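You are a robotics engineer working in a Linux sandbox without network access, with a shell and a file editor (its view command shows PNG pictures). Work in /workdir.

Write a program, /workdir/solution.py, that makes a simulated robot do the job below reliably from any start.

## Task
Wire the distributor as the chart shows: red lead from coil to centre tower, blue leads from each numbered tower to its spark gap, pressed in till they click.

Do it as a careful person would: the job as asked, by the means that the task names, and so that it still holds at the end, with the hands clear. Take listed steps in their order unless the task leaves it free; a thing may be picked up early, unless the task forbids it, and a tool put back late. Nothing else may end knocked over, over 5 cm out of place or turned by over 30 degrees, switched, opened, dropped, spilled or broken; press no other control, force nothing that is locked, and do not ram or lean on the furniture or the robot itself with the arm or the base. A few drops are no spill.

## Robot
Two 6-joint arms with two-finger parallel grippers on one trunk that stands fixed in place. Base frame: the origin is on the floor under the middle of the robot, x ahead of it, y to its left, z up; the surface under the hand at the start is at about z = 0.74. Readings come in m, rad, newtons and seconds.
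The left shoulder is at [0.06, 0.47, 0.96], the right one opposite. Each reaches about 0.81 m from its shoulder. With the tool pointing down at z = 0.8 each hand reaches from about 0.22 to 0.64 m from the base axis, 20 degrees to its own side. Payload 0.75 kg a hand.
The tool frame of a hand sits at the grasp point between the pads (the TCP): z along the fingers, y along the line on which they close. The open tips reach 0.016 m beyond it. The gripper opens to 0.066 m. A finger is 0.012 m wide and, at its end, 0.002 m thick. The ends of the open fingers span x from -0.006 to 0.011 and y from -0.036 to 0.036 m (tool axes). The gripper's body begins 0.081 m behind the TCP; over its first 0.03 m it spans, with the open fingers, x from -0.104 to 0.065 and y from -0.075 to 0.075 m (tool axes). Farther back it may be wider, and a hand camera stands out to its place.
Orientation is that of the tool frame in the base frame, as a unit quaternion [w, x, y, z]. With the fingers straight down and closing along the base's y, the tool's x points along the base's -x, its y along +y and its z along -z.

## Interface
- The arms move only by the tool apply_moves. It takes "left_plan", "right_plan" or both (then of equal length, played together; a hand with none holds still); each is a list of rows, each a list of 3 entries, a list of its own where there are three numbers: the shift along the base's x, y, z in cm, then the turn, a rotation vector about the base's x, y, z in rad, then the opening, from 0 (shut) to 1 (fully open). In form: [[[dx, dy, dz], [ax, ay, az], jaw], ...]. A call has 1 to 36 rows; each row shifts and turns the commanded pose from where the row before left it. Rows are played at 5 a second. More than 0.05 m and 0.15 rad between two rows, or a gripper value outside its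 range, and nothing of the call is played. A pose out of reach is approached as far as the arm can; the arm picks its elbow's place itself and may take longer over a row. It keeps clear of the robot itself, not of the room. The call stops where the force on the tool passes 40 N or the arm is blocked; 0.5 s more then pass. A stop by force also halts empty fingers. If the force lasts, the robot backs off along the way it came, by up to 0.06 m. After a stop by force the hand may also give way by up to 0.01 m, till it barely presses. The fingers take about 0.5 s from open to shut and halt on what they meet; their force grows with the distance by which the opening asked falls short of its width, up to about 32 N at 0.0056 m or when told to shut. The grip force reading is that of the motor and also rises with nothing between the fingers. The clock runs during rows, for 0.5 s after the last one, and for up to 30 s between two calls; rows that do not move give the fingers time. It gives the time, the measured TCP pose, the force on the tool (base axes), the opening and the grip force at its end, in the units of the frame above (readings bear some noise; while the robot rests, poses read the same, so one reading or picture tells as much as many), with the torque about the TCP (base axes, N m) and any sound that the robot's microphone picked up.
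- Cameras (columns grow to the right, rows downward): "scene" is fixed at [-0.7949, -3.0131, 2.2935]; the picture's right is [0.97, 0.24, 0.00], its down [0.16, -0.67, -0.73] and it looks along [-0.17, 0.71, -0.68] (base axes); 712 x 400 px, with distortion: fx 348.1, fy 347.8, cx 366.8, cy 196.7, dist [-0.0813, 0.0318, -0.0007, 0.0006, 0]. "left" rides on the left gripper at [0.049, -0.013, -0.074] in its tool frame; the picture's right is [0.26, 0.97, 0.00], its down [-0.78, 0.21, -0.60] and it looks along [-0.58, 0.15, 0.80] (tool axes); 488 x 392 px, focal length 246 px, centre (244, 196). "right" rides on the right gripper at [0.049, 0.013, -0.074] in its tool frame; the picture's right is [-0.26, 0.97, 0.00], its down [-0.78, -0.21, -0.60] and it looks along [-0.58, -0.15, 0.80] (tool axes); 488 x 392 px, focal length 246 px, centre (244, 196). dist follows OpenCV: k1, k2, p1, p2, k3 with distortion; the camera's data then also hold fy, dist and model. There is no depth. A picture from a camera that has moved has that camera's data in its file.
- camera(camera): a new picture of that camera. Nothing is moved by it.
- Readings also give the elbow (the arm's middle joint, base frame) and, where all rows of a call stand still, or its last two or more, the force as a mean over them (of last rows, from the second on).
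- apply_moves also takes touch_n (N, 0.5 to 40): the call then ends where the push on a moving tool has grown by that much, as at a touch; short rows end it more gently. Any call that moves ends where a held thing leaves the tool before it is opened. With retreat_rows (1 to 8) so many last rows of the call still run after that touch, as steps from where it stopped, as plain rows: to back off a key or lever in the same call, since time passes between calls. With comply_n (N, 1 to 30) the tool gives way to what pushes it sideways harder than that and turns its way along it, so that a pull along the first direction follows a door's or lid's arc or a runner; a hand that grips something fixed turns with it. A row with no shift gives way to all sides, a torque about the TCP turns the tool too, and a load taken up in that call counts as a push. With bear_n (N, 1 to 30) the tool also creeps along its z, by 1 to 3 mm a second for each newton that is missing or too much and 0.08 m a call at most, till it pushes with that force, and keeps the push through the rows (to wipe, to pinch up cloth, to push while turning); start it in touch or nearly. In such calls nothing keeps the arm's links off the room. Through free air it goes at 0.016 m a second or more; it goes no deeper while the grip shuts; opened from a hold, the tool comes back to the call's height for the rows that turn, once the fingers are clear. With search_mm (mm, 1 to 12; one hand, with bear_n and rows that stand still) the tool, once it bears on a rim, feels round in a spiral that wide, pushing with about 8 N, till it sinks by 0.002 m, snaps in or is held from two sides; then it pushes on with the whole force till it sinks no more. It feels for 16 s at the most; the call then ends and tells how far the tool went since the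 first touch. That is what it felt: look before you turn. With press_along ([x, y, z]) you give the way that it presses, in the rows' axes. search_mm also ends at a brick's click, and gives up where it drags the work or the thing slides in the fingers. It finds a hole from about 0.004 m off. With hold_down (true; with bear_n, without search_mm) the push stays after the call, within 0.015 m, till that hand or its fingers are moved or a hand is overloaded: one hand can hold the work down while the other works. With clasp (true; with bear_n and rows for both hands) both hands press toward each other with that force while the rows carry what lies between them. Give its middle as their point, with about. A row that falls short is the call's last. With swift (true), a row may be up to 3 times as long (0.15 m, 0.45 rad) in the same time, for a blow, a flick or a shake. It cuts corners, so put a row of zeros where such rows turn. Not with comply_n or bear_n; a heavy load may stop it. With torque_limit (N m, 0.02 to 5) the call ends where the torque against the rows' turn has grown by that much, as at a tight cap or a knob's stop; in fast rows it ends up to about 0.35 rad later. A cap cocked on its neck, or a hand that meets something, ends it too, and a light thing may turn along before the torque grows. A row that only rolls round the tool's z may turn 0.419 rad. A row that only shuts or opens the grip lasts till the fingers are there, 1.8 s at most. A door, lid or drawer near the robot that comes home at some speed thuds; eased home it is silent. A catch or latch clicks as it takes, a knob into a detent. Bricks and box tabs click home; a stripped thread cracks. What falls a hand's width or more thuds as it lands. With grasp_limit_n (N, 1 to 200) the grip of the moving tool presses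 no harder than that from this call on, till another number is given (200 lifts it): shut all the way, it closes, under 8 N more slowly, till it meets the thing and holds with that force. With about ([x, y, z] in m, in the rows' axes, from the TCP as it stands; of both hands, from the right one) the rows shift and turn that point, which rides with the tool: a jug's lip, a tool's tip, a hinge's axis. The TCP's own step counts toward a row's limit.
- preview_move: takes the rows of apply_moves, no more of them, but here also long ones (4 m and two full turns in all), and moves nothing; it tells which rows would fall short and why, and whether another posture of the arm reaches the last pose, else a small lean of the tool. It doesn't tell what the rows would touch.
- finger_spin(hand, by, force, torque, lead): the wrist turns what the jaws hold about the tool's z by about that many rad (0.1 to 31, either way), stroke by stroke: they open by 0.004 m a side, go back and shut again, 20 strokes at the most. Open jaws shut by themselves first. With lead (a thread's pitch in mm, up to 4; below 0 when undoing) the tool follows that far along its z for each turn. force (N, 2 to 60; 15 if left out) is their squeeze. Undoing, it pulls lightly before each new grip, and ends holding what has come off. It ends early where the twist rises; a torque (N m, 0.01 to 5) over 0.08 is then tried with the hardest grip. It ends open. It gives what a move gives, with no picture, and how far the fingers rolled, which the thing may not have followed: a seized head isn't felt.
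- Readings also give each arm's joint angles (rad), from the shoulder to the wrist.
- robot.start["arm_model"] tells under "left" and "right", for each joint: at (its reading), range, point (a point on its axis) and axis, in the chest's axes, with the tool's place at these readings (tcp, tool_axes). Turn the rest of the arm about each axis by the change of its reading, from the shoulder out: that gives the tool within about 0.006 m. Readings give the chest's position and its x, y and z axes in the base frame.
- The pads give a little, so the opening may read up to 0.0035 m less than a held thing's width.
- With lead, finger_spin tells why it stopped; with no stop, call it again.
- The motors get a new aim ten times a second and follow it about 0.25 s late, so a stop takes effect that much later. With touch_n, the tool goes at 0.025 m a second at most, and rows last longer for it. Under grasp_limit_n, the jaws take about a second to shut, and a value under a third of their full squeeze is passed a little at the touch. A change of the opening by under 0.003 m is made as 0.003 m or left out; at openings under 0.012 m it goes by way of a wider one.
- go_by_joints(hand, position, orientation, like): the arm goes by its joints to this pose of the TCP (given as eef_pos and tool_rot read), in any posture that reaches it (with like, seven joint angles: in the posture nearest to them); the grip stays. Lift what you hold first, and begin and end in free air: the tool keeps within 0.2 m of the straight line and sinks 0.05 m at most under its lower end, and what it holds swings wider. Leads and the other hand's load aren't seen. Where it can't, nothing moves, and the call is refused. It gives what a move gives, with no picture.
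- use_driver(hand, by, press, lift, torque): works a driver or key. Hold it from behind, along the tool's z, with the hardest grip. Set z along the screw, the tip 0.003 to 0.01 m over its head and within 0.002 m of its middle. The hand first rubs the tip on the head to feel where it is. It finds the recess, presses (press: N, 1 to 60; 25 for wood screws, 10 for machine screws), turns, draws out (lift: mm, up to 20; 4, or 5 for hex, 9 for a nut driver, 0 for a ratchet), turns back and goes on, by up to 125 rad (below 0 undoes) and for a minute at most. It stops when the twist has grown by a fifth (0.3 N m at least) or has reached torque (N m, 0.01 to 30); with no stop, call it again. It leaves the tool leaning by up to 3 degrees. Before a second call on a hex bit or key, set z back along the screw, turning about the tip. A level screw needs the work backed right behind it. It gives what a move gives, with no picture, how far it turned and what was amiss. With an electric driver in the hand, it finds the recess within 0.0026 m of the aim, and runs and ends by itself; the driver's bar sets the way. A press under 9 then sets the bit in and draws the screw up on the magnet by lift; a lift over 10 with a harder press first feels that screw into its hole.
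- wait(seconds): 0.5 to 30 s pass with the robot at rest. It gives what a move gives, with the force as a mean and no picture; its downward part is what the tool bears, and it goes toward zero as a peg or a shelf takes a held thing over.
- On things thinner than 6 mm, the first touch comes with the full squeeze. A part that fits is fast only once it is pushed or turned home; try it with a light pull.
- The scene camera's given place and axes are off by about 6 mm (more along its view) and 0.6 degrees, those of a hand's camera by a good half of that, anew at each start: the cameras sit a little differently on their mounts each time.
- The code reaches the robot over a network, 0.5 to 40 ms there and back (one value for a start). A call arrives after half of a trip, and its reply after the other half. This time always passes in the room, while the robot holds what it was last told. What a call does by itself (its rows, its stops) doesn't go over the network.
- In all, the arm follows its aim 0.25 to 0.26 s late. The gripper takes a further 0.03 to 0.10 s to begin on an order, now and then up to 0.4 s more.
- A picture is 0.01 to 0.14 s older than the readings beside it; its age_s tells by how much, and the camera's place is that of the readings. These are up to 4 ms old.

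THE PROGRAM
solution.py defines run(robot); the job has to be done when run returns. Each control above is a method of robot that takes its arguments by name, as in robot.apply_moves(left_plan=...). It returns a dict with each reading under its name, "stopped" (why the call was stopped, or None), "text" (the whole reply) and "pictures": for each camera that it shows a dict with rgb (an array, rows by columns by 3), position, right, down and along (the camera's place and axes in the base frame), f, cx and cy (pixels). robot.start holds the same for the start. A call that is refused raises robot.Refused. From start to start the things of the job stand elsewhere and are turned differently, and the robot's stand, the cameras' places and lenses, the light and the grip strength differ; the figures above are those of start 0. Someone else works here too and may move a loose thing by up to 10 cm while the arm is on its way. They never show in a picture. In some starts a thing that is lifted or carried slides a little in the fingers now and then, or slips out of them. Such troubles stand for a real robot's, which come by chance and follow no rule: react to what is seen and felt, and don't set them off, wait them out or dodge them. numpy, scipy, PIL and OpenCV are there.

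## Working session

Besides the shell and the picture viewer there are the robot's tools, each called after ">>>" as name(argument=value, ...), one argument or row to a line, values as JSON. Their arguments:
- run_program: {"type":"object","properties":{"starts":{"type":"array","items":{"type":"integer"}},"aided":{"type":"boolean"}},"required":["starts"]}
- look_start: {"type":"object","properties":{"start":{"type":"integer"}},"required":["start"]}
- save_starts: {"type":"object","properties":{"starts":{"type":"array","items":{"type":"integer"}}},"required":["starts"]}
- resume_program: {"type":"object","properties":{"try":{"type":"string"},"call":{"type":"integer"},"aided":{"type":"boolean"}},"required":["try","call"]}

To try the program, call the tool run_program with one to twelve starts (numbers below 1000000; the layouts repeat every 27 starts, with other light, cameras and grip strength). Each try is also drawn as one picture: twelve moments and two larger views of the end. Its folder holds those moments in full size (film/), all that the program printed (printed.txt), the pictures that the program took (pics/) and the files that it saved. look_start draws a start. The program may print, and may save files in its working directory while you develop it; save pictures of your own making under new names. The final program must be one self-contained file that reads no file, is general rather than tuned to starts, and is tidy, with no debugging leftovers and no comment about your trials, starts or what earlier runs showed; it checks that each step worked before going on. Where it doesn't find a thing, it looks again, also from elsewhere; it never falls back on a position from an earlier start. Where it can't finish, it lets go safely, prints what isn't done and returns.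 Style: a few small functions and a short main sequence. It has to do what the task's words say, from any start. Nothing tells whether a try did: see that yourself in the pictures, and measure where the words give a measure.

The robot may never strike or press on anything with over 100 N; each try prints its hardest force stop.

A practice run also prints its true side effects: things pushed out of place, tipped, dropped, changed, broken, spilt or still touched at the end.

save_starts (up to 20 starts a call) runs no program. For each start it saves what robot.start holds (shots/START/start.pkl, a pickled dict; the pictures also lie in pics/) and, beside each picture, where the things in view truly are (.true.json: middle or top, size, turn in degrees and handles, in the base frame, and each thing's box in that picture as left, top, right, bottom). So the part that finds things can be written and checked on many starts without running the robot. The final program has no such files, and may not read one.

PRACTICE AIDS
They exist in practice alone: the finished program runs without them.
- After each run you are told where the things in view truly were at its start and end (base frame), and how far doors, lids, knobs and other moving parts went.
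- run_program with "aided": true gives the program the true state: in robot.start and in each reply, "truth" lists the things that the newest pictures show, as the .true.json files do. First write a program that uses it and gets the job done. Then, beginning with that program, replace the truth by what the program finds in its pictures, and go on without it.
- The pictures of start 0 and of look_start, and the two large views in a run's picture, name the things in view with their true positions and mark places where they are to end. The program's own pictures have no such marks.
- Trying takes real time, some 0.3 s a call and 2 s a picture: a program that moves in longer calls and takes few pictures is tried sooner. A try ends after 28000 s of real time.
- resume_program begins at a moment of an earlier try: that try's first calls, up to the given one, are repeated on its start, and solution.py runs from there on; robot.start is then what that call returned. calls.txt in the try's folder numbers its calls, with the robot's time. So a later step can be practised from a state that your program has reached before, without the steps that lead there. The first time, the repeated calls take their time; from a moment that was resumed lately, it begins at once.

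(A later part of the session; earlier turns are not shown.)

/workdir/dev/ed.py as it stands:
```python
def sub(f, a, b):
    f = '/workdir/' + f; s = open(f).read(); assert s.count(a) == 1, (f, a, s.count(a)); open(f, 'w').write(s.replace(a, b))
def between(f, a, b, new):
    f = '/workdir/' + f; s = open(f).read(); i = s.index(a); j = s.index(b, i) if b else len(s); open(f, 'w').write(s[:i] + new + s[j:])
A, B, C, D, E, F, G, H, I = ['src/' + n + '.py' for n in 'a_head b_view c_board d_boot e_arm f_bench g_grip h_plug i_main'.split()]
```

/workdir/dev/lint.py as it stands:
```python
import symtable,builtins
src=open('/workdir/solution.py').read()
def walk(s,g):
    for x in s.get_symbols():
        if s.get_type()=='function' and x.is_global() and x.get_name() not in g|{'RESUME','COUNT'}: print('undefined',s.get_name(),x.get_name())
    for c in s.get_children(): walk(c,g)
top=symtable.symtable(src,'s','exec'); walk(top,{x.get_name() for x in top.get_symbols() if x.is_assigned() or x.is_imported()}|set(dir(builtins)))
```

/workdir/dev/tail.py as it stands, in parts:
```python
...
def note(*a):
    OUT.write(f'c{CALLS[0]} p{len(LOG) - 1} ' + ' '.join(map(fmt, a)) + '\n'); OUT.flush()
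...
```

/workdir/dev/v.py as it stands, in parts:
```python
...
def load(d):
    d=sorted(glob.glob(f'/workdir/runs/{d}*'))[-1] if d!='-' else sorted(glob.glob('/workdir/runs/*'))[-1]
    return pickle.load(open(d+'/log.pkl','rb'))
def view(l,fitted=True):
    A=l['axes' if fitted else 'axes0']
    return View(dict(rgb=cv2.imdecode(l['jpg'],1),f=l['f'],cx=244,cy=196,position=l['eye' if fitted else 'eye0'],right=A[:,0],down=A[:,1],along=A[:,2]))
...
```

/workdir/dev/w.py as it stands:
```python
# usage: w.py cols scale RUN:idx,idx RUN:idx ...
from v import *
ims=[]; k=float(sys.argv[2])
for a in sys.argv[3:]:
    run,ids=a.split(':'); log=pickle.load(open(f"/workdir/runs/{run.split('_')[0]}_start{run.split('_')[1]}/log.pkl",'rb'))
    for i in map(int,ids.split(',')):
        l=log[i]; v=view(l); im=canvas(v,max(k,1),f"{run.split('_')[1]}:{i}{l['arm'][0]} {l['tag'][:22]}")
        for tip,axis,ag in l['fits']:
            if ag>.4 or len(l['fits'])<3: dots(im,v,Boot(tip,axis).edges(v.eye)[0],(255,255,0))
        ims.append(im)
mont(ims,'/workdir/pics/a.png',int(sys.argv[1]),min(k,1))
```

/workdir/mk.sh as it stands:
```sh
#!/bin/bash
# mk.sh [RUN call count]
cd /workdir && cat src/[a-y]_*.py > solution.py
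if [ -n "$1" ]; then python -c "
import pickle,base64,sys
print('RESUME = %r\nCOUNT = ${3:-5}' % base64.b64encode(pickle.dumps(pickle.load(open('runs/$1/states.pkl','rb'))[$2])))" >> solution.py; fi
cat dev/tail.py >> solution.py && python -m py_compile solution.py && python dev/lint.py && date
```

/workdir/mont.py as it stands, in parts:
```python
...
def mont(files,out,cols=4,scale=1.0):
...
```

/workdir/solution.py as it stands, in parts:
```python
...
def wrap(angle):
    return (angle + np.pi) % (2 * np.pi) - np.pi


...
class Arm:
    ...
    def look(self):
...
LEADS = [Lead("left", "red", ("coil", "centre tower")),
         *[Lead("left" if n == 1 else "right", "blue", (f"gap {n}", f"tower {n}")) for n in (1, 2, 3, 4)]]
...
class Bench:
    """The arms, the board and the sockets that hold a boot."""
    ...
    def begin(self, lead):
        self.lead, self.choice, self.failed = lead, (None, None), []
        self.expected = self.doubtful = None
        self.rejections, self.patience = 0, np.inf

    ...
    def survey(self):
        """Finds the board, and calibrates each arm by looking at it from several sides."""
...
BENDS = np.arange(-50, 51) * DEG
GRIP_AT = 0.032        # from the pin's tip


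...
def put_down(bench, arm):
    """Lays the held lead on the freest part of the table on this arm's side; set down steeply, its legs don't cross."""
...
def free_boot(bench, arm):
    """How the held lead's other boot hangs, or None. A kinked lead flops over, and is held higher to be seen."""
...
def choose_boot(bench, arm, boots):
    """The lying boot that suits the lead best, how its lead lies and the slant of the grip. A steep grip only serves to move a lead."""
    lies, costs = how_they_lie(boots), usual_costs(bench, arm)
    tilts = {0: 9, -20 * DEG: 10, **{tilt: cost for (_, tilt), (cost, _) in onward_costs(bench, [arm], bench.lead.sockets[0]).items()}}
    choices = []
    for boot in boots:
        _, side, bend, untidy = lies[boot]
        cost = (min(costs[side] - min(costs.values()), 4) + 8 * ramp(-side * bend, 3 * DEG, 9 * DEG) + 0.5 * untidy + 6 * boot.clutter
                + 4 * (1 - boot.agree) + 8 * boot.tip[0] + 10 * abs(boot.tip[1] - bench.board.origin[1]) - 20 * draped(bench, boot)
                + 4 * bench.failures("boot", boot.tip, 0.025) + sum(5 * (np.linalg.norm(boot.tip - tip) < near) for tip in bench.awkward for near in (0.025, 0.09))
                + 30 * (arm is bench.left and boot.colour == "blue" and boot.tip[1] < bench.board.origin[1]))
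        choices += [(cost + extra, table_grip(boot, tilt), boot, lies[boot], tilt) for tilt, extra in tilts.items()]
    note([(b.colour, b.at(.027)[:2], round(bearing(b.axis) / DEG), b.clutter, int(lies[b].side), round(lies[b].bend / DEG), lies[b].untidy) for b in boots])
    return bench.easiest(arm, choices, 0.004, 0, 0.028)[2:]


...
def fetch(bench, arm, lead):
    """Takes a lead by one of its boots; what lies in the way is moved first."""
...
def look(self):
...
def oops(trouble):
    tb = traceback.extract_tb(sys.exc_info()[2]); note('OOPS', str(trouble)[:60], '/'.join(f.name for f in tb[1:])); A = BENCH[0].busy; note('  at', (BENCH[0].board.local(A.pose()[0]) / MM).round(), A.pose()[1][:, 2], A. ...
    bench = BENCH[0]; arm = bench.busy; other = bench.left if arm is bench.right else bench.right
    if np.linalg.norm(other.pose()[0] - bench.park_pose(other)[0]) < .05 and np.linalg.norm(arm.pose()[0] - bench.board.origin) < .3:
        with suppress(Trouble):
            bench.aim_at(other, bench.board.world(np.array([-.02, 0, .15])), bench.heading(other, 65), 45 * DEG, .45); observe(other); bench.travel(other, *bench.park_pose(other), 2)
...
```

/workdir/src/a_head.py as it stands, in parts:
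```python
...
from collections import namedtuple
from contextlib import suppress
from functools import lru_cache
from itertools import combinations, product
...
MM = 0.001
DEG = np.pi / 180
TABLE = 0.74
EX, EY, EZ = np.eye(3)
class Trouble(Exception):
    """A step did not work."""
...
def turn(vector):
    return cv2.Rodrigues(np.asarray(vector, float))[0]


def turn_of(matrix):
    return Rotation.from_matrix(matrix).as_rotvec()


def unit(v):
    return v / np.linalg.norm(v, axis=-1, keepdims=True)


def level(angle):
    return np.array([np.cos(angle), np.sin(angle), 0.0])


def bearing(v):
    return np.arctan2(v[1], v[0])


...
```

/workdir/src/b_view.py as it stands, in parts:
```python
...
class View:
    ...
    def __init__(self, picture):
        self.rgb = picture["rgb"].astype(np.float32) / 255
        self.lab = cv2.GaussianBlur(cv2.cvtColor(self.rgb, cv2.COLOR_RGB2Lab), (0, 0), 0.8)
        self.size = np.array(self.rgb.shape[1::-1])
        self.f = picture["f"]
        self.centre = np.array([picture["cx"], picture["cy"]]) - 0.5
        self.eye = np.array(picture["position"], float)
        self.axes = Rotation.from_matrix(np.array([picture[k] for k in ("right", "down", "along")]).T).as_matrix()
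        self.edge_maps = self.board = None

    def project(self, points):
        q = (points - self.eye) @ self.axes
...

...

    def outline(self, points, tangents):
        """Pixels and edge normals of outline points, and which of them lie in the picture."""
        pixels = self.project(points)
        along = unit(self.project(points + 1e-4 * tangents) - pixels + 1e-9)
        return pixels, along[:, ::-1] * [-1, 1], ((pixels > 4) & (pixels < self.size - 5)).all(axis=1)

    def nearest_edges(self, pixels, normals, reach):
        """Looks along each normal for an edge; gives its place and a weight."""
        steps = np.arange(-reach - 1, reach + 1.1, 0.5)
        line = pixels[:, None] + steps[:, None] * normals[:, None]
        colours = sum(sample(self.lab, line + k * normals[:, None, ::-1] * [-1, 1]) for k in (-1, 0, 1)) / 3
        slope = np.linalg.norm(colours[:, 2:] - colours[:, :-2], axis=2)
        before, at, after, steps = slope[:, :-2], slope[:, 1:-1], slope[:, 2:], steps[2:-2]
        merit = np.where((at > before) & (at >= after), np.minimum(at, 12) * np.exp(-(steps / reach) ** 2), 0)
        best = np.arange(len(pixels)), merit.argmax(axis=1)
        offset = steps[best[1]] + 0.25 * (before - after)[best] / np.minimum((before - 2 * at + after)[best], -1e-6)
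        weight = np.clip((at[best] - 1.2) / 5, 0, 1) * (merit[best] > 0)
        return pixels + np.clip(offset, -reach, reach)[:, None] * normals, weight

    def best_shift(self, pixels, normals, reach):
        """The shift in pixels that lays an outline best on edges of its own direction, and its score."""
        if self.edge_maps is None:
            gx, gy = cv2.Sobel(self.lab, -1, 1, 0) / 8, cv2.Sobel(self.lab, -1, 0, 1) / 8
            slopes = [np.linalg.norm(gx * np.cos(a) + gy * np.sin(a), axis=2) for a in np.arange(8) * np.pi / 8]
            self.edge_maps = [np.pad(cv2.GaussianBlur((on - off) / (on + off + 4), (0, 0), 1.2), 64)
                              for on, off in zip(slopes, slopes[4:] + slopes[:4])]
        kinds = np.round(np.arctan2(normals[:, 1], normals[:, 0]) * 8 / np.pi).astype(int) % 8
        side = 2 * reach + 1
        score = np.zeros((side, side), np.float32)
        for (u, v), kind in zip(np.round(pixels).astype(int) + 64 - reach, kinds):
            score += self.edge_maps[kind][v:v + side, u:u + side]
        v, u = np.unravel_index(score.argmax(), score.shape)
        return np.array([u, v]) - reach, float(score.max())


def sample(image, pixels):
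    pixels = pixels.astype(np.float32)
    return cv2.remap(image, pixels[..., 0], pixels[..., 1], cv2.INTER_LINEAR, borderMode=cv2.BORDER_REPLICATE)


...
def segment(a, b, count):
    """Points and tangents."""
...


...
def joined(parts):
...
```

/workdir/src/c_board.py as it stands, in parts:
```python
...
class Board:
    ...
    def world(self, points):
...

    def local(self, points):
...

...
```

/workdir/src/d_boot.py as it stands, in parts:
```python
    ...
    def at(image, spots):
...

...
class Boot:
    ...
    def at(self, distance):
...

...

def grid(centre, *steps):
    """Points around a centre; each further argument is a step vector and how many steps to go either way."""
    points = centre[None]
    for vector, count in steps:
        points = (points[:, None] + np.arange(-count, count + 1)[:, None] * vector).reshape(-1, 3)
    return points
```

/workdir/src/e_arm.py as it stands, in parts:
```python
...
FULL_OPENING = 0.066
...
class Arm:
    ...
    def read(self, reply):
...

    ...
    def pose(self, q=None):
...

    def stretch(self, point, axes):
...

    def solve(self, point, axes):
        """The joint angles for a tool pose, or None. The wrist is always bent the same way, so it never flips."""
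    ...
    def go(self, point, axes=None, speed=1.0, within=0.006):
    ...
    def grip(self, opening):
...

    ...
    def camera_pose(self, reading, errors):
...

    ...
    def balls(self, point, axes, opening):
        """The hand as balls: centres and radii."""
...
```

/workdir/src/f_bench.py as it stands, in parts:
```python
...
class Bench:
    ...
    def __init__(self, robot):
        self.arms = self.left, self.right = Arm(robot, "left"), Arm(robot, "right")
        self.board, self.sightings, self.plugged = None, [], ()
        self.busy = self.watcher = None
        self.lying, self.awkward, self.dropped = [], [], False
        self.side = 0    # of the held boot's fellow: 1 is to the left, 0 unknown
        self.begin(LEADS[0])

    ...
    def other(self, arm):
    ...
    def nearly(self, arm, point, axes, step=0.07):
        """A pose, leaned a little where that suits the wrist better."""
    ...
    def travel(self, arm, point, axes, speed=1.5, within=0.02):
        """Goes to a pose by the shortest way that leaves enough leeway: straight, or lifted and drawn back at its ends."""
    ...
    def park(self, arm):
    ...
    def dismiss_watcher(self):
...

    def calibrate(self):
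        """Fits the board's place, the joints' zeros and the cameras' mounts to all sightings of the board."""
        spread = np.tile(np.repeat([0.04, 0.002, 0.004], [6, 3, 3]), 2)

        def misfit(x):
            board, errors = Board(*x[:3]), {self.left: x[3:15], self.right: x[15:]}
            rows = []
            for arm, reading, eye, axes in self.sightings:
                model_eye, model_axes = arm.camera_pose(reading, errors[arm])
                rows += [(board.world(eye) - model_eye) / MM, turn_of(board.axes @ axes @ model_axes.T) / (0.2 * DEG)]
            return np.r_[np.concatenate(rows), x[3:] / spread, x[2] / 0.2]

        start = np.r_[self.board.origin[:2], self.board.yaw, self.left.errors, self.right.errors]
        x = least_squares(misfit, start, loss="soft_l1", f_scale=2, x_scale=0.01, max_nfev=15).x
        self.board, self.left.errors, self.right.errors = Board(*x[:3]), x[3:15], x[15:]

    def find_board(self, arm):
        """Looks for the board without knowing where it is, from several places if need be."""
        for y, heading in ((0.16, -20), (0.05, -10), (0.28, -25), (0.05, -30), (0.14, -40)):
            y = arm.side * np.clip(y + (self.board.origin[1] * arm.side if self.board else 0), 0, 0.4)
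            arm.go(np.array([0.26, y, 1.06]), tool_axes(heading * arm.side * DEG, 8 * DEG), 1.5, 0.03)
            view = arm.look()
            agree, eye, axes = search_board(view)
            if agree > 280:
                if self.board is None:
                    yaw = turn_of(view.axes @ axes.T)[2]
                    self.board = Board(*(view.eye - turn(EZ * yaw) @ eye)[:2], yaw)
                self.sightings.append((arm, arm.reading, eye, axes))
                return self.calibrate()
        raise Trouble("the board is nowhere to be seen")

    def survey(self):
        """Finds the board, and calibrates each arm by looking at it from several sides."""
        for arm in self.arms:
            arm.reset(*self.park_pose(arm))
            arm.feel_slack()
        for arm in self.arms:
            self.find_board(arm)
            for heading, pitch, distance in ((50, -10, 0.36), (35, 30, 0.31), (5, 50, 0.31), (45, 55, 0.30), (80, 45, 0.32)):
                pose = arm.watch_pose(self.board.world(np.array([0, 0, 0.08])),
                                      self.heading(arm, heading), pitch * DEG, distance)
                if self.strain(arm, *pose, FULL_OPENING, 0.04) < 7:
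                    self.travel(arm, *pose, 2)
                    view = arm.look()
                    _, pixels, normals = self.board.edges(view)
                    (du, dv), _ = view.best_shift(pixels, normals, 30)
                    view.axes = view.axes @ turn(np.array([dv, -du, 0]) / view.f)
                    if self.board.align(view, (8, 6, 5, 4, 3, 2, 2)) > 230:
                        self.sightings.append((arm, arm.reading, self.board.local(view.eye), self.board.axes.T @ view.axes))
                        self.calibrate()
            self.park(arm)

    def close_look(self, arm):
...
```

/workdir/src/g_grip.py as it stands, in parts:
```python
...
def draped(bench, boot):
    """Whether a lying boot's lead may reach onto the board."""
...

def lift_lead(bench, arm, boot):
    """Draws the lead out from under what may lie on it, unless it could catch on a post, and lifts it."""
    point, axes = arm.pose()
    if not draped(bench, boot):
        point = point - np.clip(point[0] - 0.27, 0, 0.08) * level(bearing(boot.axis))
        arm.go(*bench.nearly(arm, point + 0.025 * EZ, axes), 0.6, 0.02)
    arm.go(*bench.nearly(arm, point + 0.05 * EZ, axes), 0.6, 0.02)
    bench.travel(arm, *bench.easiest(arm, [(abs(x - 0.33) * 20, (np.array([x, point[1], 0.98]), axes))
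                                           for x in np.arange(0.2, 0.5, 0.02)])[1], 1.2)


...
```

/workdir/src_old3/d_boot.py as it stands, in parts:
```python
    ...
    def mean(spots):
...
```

View /workdir/pics/a.png

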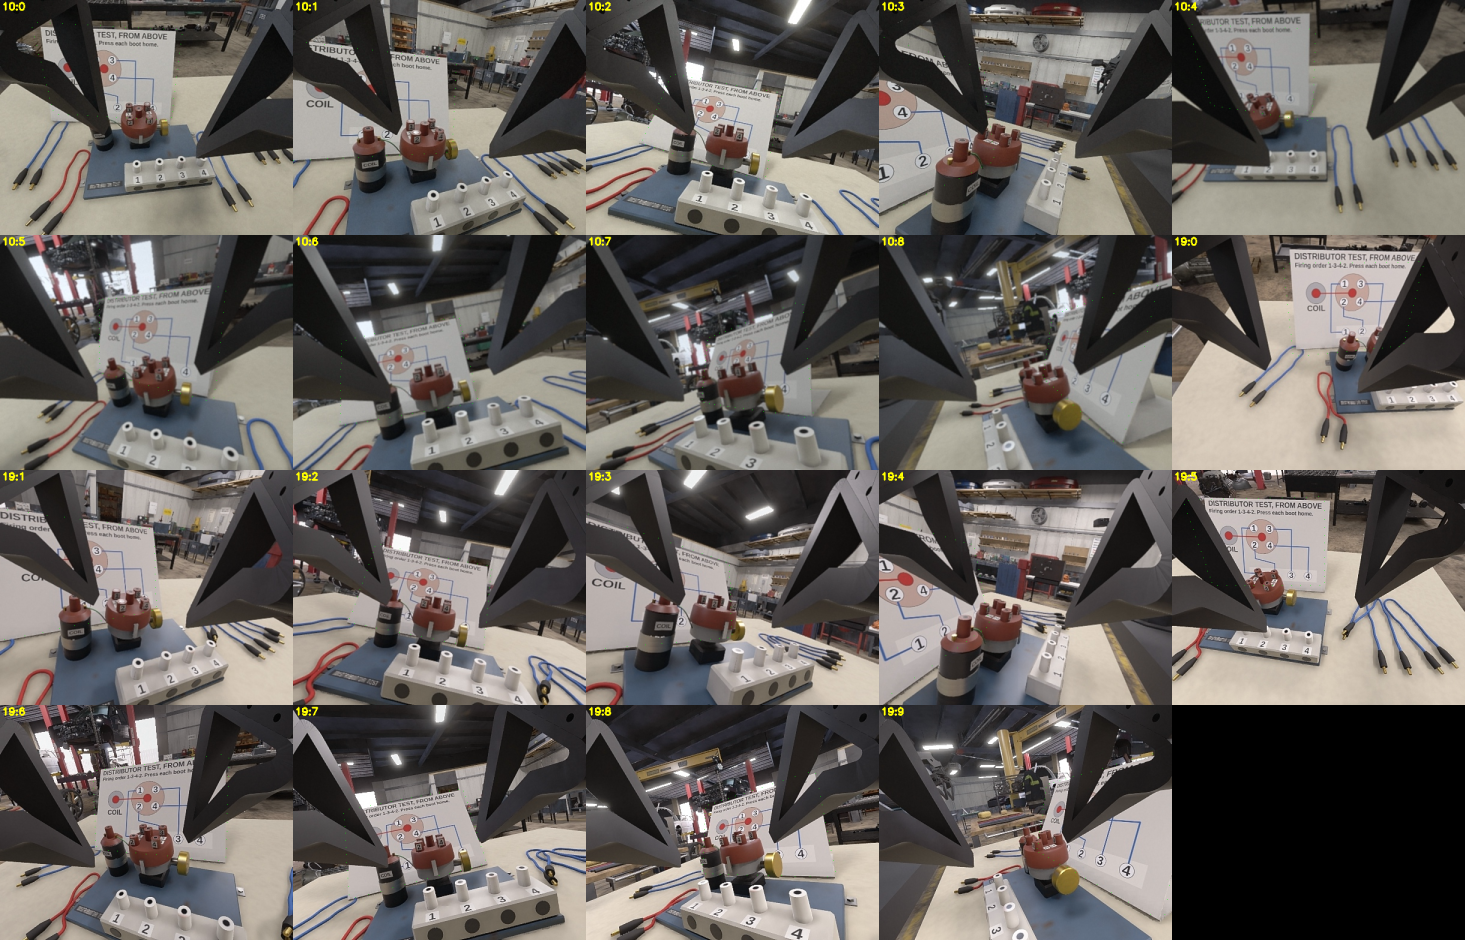

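```bash
cd /workdir && cp -r src src_old11 && cd dev && cat > e8.py <<'EOF'
from ed import *
sub(A, "from functools import lru_cache", "from functools import cached_property, lru_cache")
sub(B, "self.edge_maps = self.board = None", "self.board = None")
between(B, "    def outline(self", "    def nearest_edges", '''    def outline(self, points, tangents):
        """Pixels and edge normals of outline points, and which of them lie in the picture."""
        pixels = self.project(points)
        along = unit(self.project(points + 1e-4 * tangents) - pixels + 1e-9)
        return pixels, along[..., ::-1] * [-1, 1], ((pixels > 4) & (pixels < self.size - 5)).all(axis=-1)

''')
between(B, "    def best_shift(self", "def sample(", '''    @cached_property
    def edge_maps(self):
        """For eight directions, how much of an edge each pixel is; the maps have a margin."""
        gx, gy = cv2.Sobel(self.lab, -1, 1, 0) / 8, cv2.Sobel(self.lab, -1, 0, 1) / 8
        slopes = [np.linalg.norm(gx * np.cos(a) + gy * np.sin(a), axis=2) for a in np.arange(8) * np.pi / 8]
        return np.array([np.pad(cv2.GaussianBlur((on - off) / (on + off + 4), (0, 0), 1.2), 32)
                         for on, off in zip(slopes, slopes[4:] + slopes[:4])])

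    def on_edge(self, pixels, normals):
        kinds = np.round(np.arctan2(normals[..., 1], normals[..., 0]) * 8 / np.pi).astype(int) % 8
        u, v = np.moveaxis(np.round(pixels).astype(int) + 32, -1, 0)
        return self.edge_maps[kinds, v, u]

    def best_shift(self, pixels, normals, reach):
        """The shift in pixels that lays an outline best on edges of its own direction, and its score."""
        shifts = np.array(list(product(range(-reach, reach + 1), repeat=2)))
        scores = self.on_edge(pixels + shifts[:, None], normals).sum(axis=1)
        return shifts[scores.argmax()], float(scores.max())


''')
EOF
grep -n "best_shift" ../src/*.py | cut -c1-140; sed -n 30,119p ../src/c_board.py | grep -n -A28 "def search_board" | cut -c1-150
```

```text
../src/b_view.py:43:    def best_shift(self, pixels, normals, reach):
../src/c_board.py:109:                shift, score = view.best_shift(pixels[::2], normals[::2], 22)
../src/f_bench.py:211:                    (du, dv), _ = view.best_shift(pixels, normals, 30)
../src/f_bench.py:224:            (du, dv), _ = view.best_shift(pixels, normals, 12)
73:def search_board(view):
74-    """Finds the board anywhere before the robot; gives the camera's pose in the board's frame and the fit."""
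75-    guesses = []
76-    for x in np.arange(0.40, 0.61, 0.05):
77-        for y in np.arange(-0.20, 0.21, 0.05):
78-            for yaw in np.arange(-30, 31, 6) * DEG:
79-                _, pixels, normals = Board(x, y, yaw).edges(view)
80-                shift, score = view.best_shift(pixels[::2], normals[::2], 22)
81-                guesses.append((score, x, y, yaw, *shift))
82-    read, fits = (view.eye, view.axes), []
83-    for _, x, y, yaw, du, dv in sorted(guesses, reverse=True)[:6]:
84-        board = Board(x, y, yaw)
85-        view.axes = view.axes @ turn(np.array([dv, -du, 0]) / view.f)
86-        agree = board.align(view, (8, 6, 5, 4, 3, 2, 2), 0.03, 0.1)
87-        fits.append((agree, board.local(view.eye), board.axes.T @ view.axes))
88-        view.eye, view.axes = read
89-    return max(fits, key=lambda fit: fit[0])
90-
```

```bash
cd /workdir/dev && python - <<'EOF'
s=open('e8.py').read()
i=s.index("    def on_edge"); j=s.index("''')",i)
s=s[:i]+'''    def on_edges(self, points, tangents):
        """How well each point of an outline lies on an edge of its own direction."""
        pixels, normals, inside = self.outline(points, tangents)
        u, v = np.moveaxis(np.round(pixels).astype(int) + 32, -1, 0) * inside
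        return self.edge_maps[edge_kinds(normals), v, u]

    def best_shift(self, pixels, normals, reach):
        """The shift in pixels that lays an outline best on edges of its own direction, and its score."""
        side = 2 * reach + 1
        score = np.zeros((side, side), np.float32)
        for (u, v), kind in zip(np.round(pixels).astype(int) + 32 - reach, edge_kinds(normals)):
            score += self.edge_maps[kind, v:v + side, u:u + side]
        v, u = np.unravel_index(score.argmax(), score.shape)
        return np.array([u, v]) - reach, float(score.max())


def edge_kinds(normals):
    return np.round(np.arctan2(normals[..., 1], normals[..., 0]) * 8 / np.pi).astype(int) % 8


'''+s[j:]
open('e8.py','w').write(s)
EOF
python e8.py && ../mk.sh && cat lib.py | head -12 && cat > t_chart.py <<'EOF'
from v import *
from scipy.optimize import differential_evolution as de
D=[]
for s in (10,19,4,5,17,24,15):
    log=pickle.load(open(f'../runs/034_start{s}/log.pkl','rb'))
    C=[t for l in log for t in (l.get('truth') or []) if 'chart' in t['name']][0]
    R=turn(EZ*(C['yaw']+90)*DEG); c=np.r_[C['centre'][:2],TABLE]
    D+=[(view(l),R,c) for l in log if l['tag'].startswith('survey')]
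def sc(a,b):
    p,t=segment(np.array(a),np.array(b),30); return sum(v.on_edges(p@R.T+c,t@R.T).sum() for v,R,c in D)
for name,xs,zs in (('top',np.arange(-.04,.1,.002),np.arange(.25,.28,.002)),('bottom',np.arange(-.11,-.07,.002),np.arange(0,.02,.002))):
    S=sorted([(round(float(sc((x,-.2,z),(x,.2,z)))),round(float(x),3),round(float(z),3)) for x in xs for z in zs])[::-1]; print(name,S[:5])
    globals()[name]=S[0]
for k in (1,-1): print([(round(float(sc((bottom[1],k*y,bottom[2]),(top[1],k*y,top[2])))),round(float(y),3)) for y in np.arange(.2,.221,.002)])
EOF
python t_chart.py
```

```text
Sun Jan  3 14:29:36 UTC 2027
import os,sys,pickle,time,glob,json; sys.path[:0]=['/workdir/dev','/workdir']
exec(''.join(open(f).read() for f in sorted(glob.glob('/workdir/src/[a-y]_*.py'))))
from mont import mont
np.set_printoptions(precision=3,suppress=True,linewidth=170)
def canvas(v,k=1,tag=''):
    im=cv2.resize(np.ascontiguousarray((v.rgb*255).astype(np.uint8)[::-1,::-1,::-1]),None,fx=k,fy=k,interpolation=cv2.INTER_CUBIC)
    cv2.putText(im,tag,(3,16),0,0.55,(0,255,255),2); return im
def pix(im,v,P):
    k=im.shape[1]/488; return [(int((487.5-u)*k),int((391.5-w)*k)) for u,w in np.clip(v.project(np.atleast_2d(P)),-2000,2000)]
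def dots(im,v,P,c=(0,255,0)):
    for u,w in pix(im,v,P):
        if im.shape[1]>600: cv2.circle(im,(u,w),1,c,-1)
top [(394, 0.05, 0.264), (394, 0.046, 0.264), (392, 0.054, 0.264), (392, 0.052, 0.264), (392, 0.048, 0.264)]
bottom [(217, -0.094, 0.0), (213, -0.096, 0.002), (212, -0.096, 0.0), (210, -0.098, 0.002), (209, -0.092, 0.0)]
[(24, 0.2), (24, 0.202), (26, 0.204), (35, 0.206), (50, 0.208), (65, 0.21), (69, 0.212), (70, 0.214), (70, 0.216), (69, 0.218), (68, 0.22)]
[(90, 0.2), (92, 0.202), (86, 0.204), (86, 0.206), (89, 0.208), (93, 0.21), (89, 0.212), (84, 0.214), (73, 0.216), (62, 0.218), (49, 0.22)]
```

```bash
cd /workdir/dev && cat >> t_chart.py <<'EOF'
print([(round(float(x),3),round(float(sum(sc((-.0955,k*.21,.001),(x,k*.21,.264)) for k in (1,-1))))) for x in np.arange(0.02,.08,.004)])
EOF
sed -i 's/^for name,xs,zs in.*/for name,xs,zs in ():/; s/^for k in (1,-1): print.*//' t_chart.py && python t_chart.py
cat > e9.py <<'EOF'
from ed import *
s=open('/workdir/'+C).read().rstrip('\n')+'''


# ---------------------------------------------------------------- the chart

CHART = np.array([(0, -210, 1), (0, 210, 1), (150, 210, 264), (150, -210, 264)]) * MM    # corners of its leaning face


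def find_chart(views, board):
    """The corners of the chart that stands behind the board: the foot from right to left, then the top from left to right."""
    feet = grid(board.world(np.array([0.17, 0, 0])), (EX * 0.004, 15), (EY * 0.005, 36))

    def best(yaw):
        corners = CHART @ turn(EZ * yaw).T
        points, tangents = joined([segment(a, b, 12) for a, b in zip(corners, np.roll(corners, 1, 0))])
        scores = sum(view.on_edges(feet[:, None] + points, tangents).sum(axis=1) for view in views)
        return scores.max(), feet[scores.argmax()] + corners

    return max(map(best, board.yaw + np.arange(-27, 28, 1.5) * DEG), key=lambda found: found[0])[1]
'''
open('/workdir/'+C,'w').write(s+'\n')
g=open('/workdir/'+D).read(); i=g.index('def grid('); grid=g[i:].rstrip('\n'); open('/workdir/'+D,'w').write(g[:i].rstrip('\n')+'\n\n')
a=open('/workdir/'+A).read().rstrip('\n'); open('/workdir/'+A,'w').write(a+'\n\n\n'+grid+'\n\n')
EOF
python e9.py; cat > t_chart2.py <<'EOF'
from v import *
import multiprocessing as mp
cv2.setNumThreads(1)
def one(s):
    for d in sorted(glob.glob(f'../runs/*_start{s}'))[::-1]:
        log=pickle.load(open(d+'/log.pkl','rb'))
        C=[t for l in log for t in (l.get('truth') or []) if 'chart' in t['name']]
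        if C: break
    C=C[0]; R=turn(EZ*(C['yaw']+90)*DEG); c=np.r_[C['centre'][:2],TABLE]; T=(CHART-[.0955,0,0])@R.T+c
    L=[l for l in log if l['tag'].startswith('survey')]; t=time.time()
    P=find_chart([view(l) for l in L],Board(*L[-1]['board'])); return s,((P-T)[[1,3],:2]/MM).round().astype(int).ravel().tolist(),round(time.time()-t)
print(*mp.Pool(2).map(one,range(27)))
EOF
python t_chart2.py
```

```text
[(0.02, 95), (0.024, 116), (0.028, 135), (0.032, 146), (0.036, 158), (0.04, 164), (0.044, 172), (0.048, 171), (0.052, 155), (0.056, 129), (0.06, 106), (0.064, 87), (0.068, 73), (0.072, 67), (0.076, 65)]
(0, [8, 0, 14, 4], 7) (1, [-9, -8, 7, -2], 5) (2, [-7, -16, -22, -20], 7) (3, [-6, 0, -8, 0], 7) (4, [-2, 1, -8, -3], 5) (5, [-1, -1, -5, -2], 4) (6, [6, -2, -9, -8], 6) (7, [-12, 0, -3, 4], 5) (8, [2, -17, -13, -20], 5) (9, [10, 8, 4, 7], 5) (10, [4, 7, 11, 8], 5) (11, [5, -3, -15, -13], 5) (12, [-6, 4, -4, 4], 6) (13, [7, -2, 15, 5], 6) (14, [3, -5, -2, -8], 7) (15, [-10, 8, 4, 13], 7) (16, [-3, -5, -8, -5], 5) (17, [-12, 7, -2, 11], 5) (18, [2, 3, -3, -1], 6) (19, [-4, 2, -8, 0], 7) (20, [3, 10, 7, 13], 7) (21, [-3, -8, 7, -5], 5) (22, [0, 0, 0, 0], 5) (23, [-3, -11, 7, -8], 5) (24, [0, -15, -4, -15], 7) (25, [8, 0, -4, -2], 5) (26, [1, -2, -11, -3], 5)
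```

```bash
cd /workdir/dev && cat > e10.py <<'EOF'
from ed import *
sub(A, "from contextlib import suppress", "from contextlib import contextmanager, suppress")
between(C, "CHART = np.array", None, '''CHART = np.array([(0, -210, 1), (0, 210, 1), (141, 210, 264), (141, -210, 264)]) * MM    # the corners of its leaning face


def find_chart(views):
    """The corners of the chart behind the board; they and the views are in the board's frame."""
    feet = grid(0.18 * EX, (EX * 0.004, 18), (EY * 0.005, 36))

    def best(yaw):
        corners = CHART @ turn(EZ * yaw).T
        points, tangents = joined([segment(a, b, 12) for a, b in zip(corners, np.roll(corners, 1, 0))])
        scores = sum(view.on_edges(feet[:, None] + points, tangents).sum(axis=1) for view in views)
        return scores.max(), feet[scores.argmax()] + corners

    return max(map(best, np.arange(-27, 28, 1.5) * DEG), key=lambda found: found[0])[1]

''')
sub(F, "self.board, self.sightings, self.plugged = None, [], ()\n        self.busy = self.watcher = None", "self.board = self.chart = self.busy = self.watcher = None\n        self.sightings, self.plugged = [], ()")
sub(F, "for arm, reading, eye, axes in self.sightings:\n                model_eye, model_axes = arm.camera_pose(reading, errors[arm])\n                rows += [(board.world(eye) - model_eye) / MM, turn_of(board.axes @ axes @ model_axes.T) / (0.2 * DEG)]",
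       "for arm, reading, view in self.sightings:\n                eye, axes = arm.camera_pose(reading, errors[arm])\n                rows += [(board.world(view.eye) - eye) / MM, turn_of(board.axes @ view.axes @ axes.T) / (0.2 * DEG)]")
sub(F, """                self.sightings.append((arm, arm.reading, eye, axes))
                return self.calibrate()""", """                view.eye, view.axes = eye, axes
                return self.calibrate(arm, view)""")
sub(F, """                        self.sightings.append((arm, arm.reading, self.board.local(view.eye), self.board.axes.T @ view.axes))
                        self.calibrate()
            self.park(arm)
""", """                        view.eye, view.axes = self.board.local(view.eye), self.board.axes.T @ view.axes
                        self.calibrate(arm, view)
            self.park(arm)
        self.chart = self.board.world(find_chart([view for *_, view in self.sightings]))
""")
sub(F, '''    def calibrate(self):
        """Fits the board's place, the joints' zeros and the cameras' mounts to all sightings of the board."""
''', '''    def calibrate(self, viewer, latest):
        """Adds a view, given in the board's frame, and fits the board's place, the joints' zeros and the cameras' mounts anew."""
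        self.sightings.append((viewer, viewer.reading, latest))
''')
sub(F, '"""Finds the board, and calibrates each arm by looking at it from several sides."""', '"""Finds the board and the chart, and calibrates each arm by looking at the board from several sides."""')
between(G, "def lift_lead(", "    arm.go(*bench.nearly(arm, point + 0.05 * EZ, axes), 0.6, 0.02)", '''def pinned(bench, boot):
    """Whether a lying boot's lead may reach under the chart."""
    along, loop = unit(bench.chart[1] - bench.chart[0]), boot.at(0.225) - bench.chart[:2].mean(axis=0)
    return boot.colour == "blue" and abs(loop @ along) < 0.26 and np.cross(loop, along)[2] > -0.012


@contextmanager
def chart_held(bench, arm):
    """Holds the chart still by its edge on this arm's side."""
    foot, top = bench.chart[[1, 2] if arm is bench.left else [0, 3]]
    inward, down = unit(bench.chart[0] - bench.chart[1]) * arm.side, unit(foot - top)
    square = np.c_[down, np.cross(inward, down), inward]
    poses = [(foot - 0.1 * down + 0.012 * inward, turn(EZ * veer * arm.side) @ square @ turn(EY * slope))
             for veer in np.arange(0, 0.5, 0.03) for slope in (0, 0.15, -0.15)]
    point, axes = min(poses, key=lambda pose: arm.solve(*pose) is None or arm.stretch(*pose) > 0.59)
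    note('chart', point, bearing(axes[:, 2]) / DEG, bearing(inward) / DEG, arm.solve(point, axes))
    bench.watcher, arm.opening = arm, FULL_OPENING
    bench.travel(arm, point - 0.08 * axes[:, 2], axes)
    try:
        arm.go(point, axes, 0.6)
        arm.grip(0)
        note('chart width', arm.width / MM)
        if not 0.0015 < arm.width < 0.02:
            raise Trouble("the fingers missed the chart")
        yield
    finally:
        arm.grip(FULL_OPENING)
        arm.go(point - 0.08 * axes[:, 2], axes, 1, 0.03)
    bench.dismiss_watcher()


def lift_lead(bench, arm, boot):
    """Draws the lead out from under what may lie on it, unless it could catch on a post, and lifts it."""
    point, axes = arm.pose()
    if pinned(bench, boot):
        point = point - 0.1 * level(bearing(boot.axis))
        with chart_held(bench, bench.other(arm)):
            arm.go(*bench.nearly(arm, point + 0.025 * EZ, axes), 0.4, 0.02)
    elif not draped(bench, boot):
        point = point - np.clip(point[0] - 0.27, 0, 0.08) * level(bearing(boot.axis))
        arm.go(*bench.nearly(arm, point + 0.025 * EZ, axes), 0.6, 0.02)
''')
EOF
python e10.py && grep -n "def world\|def local" -A2 ../src/c_board.py; cat > t_pin.py <<'EOF'
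from v import *
for s in range(27):
    T=[t for f in glob.glob(f'../shots/{s}/**/*.true.json',recursive=True) for t in json.load(open(f))['things']]
    C=[t for t in T if 'chart' in t['name']]
    if not C:
        for d in sorted(glob.glob(f'../runs/*_start{s}'))[::-1]:
            C=[t for l in pickle.load(open(d+'/log.pkl','rb')) for t in (l.get('truth') or []) if 'chart' in t['name']]
            if C: break
    C=C[0]; R=turn(EZ*(C['yaw']+90)*DEG); c=np.r_[C['centre'][:2],TABLE]-.0955*R[:,0]; out=set(); o2=set()
    for t in T:
        if t['name']=='lead boot':
            a=level((t['yaw']+90)*DEG); a*=np.sign(a[0]); e=(t['centre']+.198*a-c)@R
            if e[0]>-.035 and abs(e[1])<.3: out.add(tuple((e[:2]/MM).round().astype(int).tolist()))
        if 'blue' in t['name']:
            for p in t['corners']:
                e=(p-c)@R
                if e[0]>-.03 and abs(e[1])<.25: o2.add(tuple((e[:2]/MM).round().astype(int).tolist()))
    if out or o2: print(s,C['tilt'],out,'corners',o2)
EOF
python t_pin.py
```

```text
57:    def world(self, points):
58-        return points @ self.axes.T + self.origin
59-
60:    def local(self, points):
61-        return (points - self.origin) @ self.axes
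62-
2 0 {(-17, -109), (-27, -76), (-13, -290)} corners {(-24, -75), (-8, -107)}
3 0 {(2, 271), (-2, 227), (-28, 35)} corners {(7, 235)}
4 0 {(-20, 253), (-20, 208), (-5, 292)} corners set()
7 0 {(-26, 215), (-30, 258)} corners {(-17, 221)}
8 0 {(-35, -223)} corners set()
10 1 {(-13, 186), (-12, 159)} corners {(-3, 155), (-4, 183)}
13 0 {(18, 261)} corners set()
17 0 {(-33, 238)} corners {(-26, 248)}
19 1 {(11, 220), (-17, 190)} corners {(10, 216), (-9, 187)}
21 0 {(38, -265)} corners set()
22 0 {(46, 294), (18, 253), (27, 255), (13, 209)} corners set()
```

```bash
cd /workdir/dev && cat > t_pin2.py <<'EOF'
from v import *
class A(Arm):
    def __init__(s,side): s.side=side; s.shoulder=np.array([.06,.47*side,.96])
for s,side in ((10,-1),(19,-1),(3,-1),(4,-1),(7,-1),(22,-1),(13,-1),(17,-1),(2,1),(8,1),(21,1)):
    for d in sorted(glob.glob(f'../runs/*_start{s}'))[::-1]:
        C=[t for l in pickle.load(open(d+'/log.pkl','rb')) for t in (l.get('truth') or []) if 'chart' in t['name']]
        if C: break
    C=C[0]; R=turn(EZ*(C['yaw']+90)*DEG); chart=(CHART-[.0955,0,0])@R.T+np.r_[C['centre'][:2],TABLE]; arm=A(side)
    foot, top = chart[[1, 2] if side>0 else [0, 3]]
    inward, down = unit(chart[0] - chart[1]) * arm.side, unit(foot - top)
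    square = np.c_[down, np.cross(inward, down), inward]; out=[]
    for h in (.085,.1,.13):
      for slope in (-.15,0,.15,.3):
        for veer in np.arange(0,40):
            pose=(foot - h * down + 0.008 * inward, turn(EZ * veer*DEG * arm.side) @ square @ turn(EY * slope))
            if arm.solve(*pose) is not None and arm.stretch(*pose)<.596:
                c,r=arm.balls(*pose,.066); out.append(f'{veer}/{((c[:,2]-r).min()-TABLE)/MM:.0f}'); break
        else: out.append('-')
      out.append('|')
    print(s,*out)
EOF
python t_pin2.py
```

```text
10 - - 26/31 23/39 | - - 24/45 22/53 | - 26/60 21/71 22/79 |
19 21/11 16/20 14/31 14/39 | 18/24 15/34 14/45 14/53 | 15/50 14/60 14/71 15/79 |
3 27/11 22/20 20/31 19/39 | 25/24 21/34 19/45 19/53 | 22/50 19/60 19/71 20/79 |
4 - - - - | - - - - | - - - - |
7 - - 36/31 33/39 | - - 34/45 33/53 | - 37/60 33/71 33/79 |
22 - - - - | - - - - | - - - - |
13 - - - - | - - - - | - - - - |
17 - 32/20 29/31 29/39 | 38/24 31/34 28/45 29/53 | 33/50 29/60 28/71 29/79 |
2 7/11 3/20 1/31 1/39 | 5/24 2/34 1/45 1/53 | 2/50 1/60 1/71 2/79 |
8 - - - - | - - - - | - - - - |
21 - - - - | - - - - | - - - - |
```

```bash
cd /workdir/dev && sed -i 's/^    print(s,\*out)/    print(s,*out); print(chart.round(3).tolist(),inward,arm.stretch(foot-.1*down,square)); break/' t_pin2.py && python t_pin2.py; grep -n "^CHART" ../src/*.py
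```

```text
10 - - 26/31 23/39 | - - 24/45 22/53 | - 26/60 21/71 22/79 |
[[0.55, 0.036, 0.741], [0.609, 0.452, 0.741], [0.748, 0.433, 1.004], [0.69, 0.017, 1.004]] [ 0.139  0.99  -0.   ] 0.606130919424934
../src/c_board.py:123:CHART = np.array([(0, -210, 1), (0, 210, 1), (141, 210, 264), (141, -210, 264)]) * MM    # the corners of its leaning face
```

```bash
cd /workdir/dev && python -c "
import pickle; m=pickle.load(open('../shots/10/start.pkl','rb'))['arm_model']['right']; print([j['range'] for j in (m['joints'] if 'joints' in m else m)])"; sed -n 1,8p ../runs/034_start10/printed.txt | cut -c1-200; ls ../runs/034_start10; python w.py 2 2 034_10:65 034_19:58
```

```text
RuntimeError('budget')
calls.txt
film
film.png
log.pkl
notes.txt
pics
printed.txt
solution.py
states.pklTraceback (most recent call last):
  File "<string>", line 2, in <module>
    import pickle; m=pickle.load(open('../shots/10/start.pkl','rb'))['arm_model']['right']; print([j['range'] for j in (m['joints'] if 'joints' in m else m)])
                                                                                                   ~^^^^^^^^^
TypeError: string indices must be integers, not 'str'
```

```bash
cd /workdir/dev && python -c "
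import pickle; m=pickle.load(open('../shots/10/start.pkl','rb'))['arm_model']['right']; print(m['range'])"; cat > t_z.py <<'EOF'
from v import *
ims=[]
for s,ids,c in ((10,(60,61,62,0),(.605,.41,.745)),(19,(54,55,0,56),(.56,.21,.745))):
    log=pickle.load(open(f'../runs/034_start{s}/log.pkl','rb'))
    for i in ids:
        v=view(log[i]); u,w=v.project(np.array(c)); im=cv2.getRectSubPix((v.rgb*255).astype(np.uint8),(64,56),(float(u),float(w)))[::-1,::-1,::-1]
        ims.append(cv2.resize(im,None,fx=5,fy=5,interpolation=cv2.INTER_CUBIC))
mont(ims,'/workdir/pics/a.png',4,1)
EOF
python t_z.py
```

```text
[[-3.05433, 3.05433], [-1.81514, 1.22173], [0.0, 0.0], [0.03491, 3.10669], [-3.05433, 3.05433], [-1.8326, 2.19911], [-3.05433, 3.05433]]
```

View /workdir/pics/a.png

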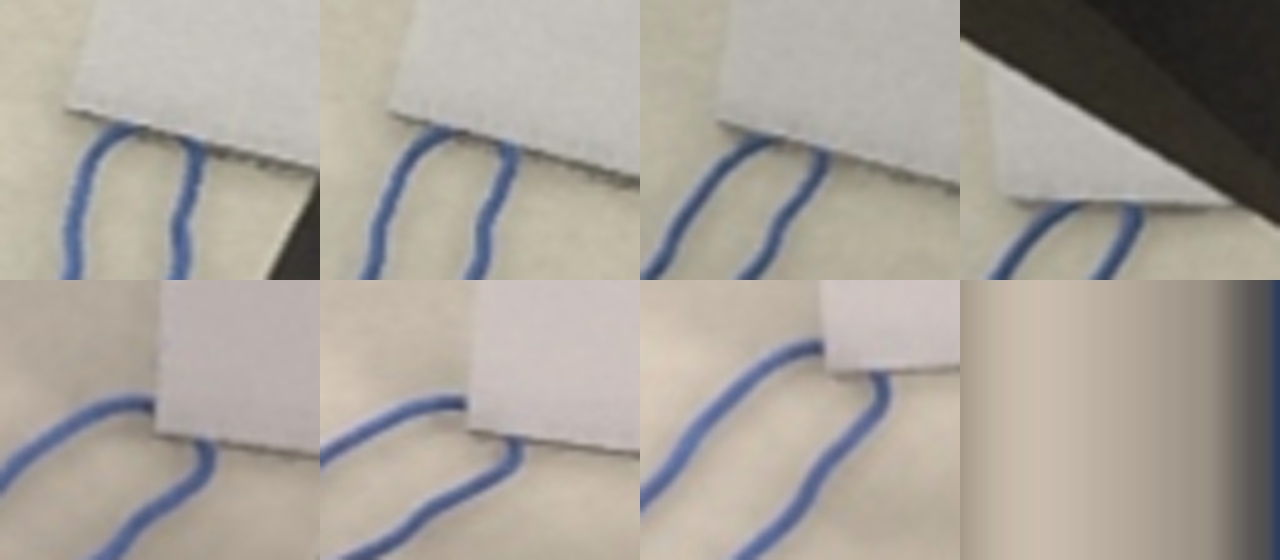

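```bash
cd /workdir/dev && cat > e11.py <<'EOF'
from ed import *
between(G, "def pinned(", "    elif not draped(bench, boot):", '''def pinned(bench, boot):
    """Whether a lying boot's lead may reach under the chart."""
    along, loop = unit(bench.chart[1] - bench.chart[0]), boot.at(LOOP_AT) - bench.chart[:2].mean(axis=0)
    return boot.colour == "blue" and abs(loop @ along) < 0.245 and np.cross(loop, along)[2] > -0.035


@contextmanager
def chart_held(bench, arm):
    """Keeps the chart from being dragged along: this hand's fingers straddle its edge, if they reach it."""
    foot, top = bench.chart[[1, 2] if arm is bench.left else [0, 3]]
    inward, down = unit(bench.chart[0] - bench.chart[1]) * arm.side, unit(foot - top)
    point, square = foot - 0.12 * down + 0.012 * inward, np.c_[down, np.cross(inward, down), inward] @ turn(EY * 0.2)
    ways = [turn(EZ * veer * DEG * arm.side) @ square for veer in range(10, 32, 2)]
    axes = next((axes for axes in ways if arm.solve(point + 0.006 * EX, axes) is not None), None)
    note('chart', point, axes is not None and (bearing(axes[:, 2]) - bearing(inward)) / DEG)
    if axes is None:
        yield
        return
    bench.watcher, arm.opening = arm, FULL_OPENING
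    bench.travel(arm, point - 0.08 * inward - 0.01 * EX, axes)
    try:
        arm.go(point, axes, 0.6)
        arm.grip(0.02)
        yield
    finally:
        note('chart width', arm.width / MM, arm.force)
        arm.grip(FULL_OPENING)
        arm.go(point - 0.08 * axes[:, 2], axes, 1, 0.03)
    bench.dismiss_watcher()


def lift_lead(bench, arm, boot):
    """Draws the lead out from under what may lie on it, unless it could catch on a post, and lifts it."""
    point, axes = arm.pose()
    if pinned(bench, boot):
        out = np.cross(EZ, unit(bench.chart[1] - bench.chart[0]))
        with chart_held(bench, bench.other(arm)):
            for distance in (0.18, 0.33):
                point = boot.at(LOOP_AT) + distance * out
                arm.go(*bench.nearly(arm, point + 0.025 * EZ, turn(EZ * wrap(bearing(-out) - bearing(boot.axis))) @ axes), 0.4, 0.02)
                note('drawn', arm.force); arm.look()
        axes = arm.pose()[1]
''')
sub(G, "GRIP_AT = 0.032        # from the pin's tip", "GRIP_AT = 0.032        # from the pin's tip\nLOOP_AT = 0.225        # how far a lying blue lead reaches from its pins")
sub(I, "                + 30 * (arm is bench.left", "                + 15 * (side == arm.side and pinned(bench, boot))\n                + 30 * (arm is bench.left")
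EOF
python e11.py; cat > exp.py <<'EOF'
def _run(robot):
    bench = Bench(robot); bench.survey(); bench.begin(LEADS[1]); arm = bench.left
    try:
        fetch(bench, arm, LEADS[1]); free_boot(bench, arm); put_down(bench, arm)
    except Trouble as t: oops(t)
    for a in bench.arms: bench.park(a)
EOF
cd .. && ./mk.sh && cat dev/exp.py >> solution.py
```

```text
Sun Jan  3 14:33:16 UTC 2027
```

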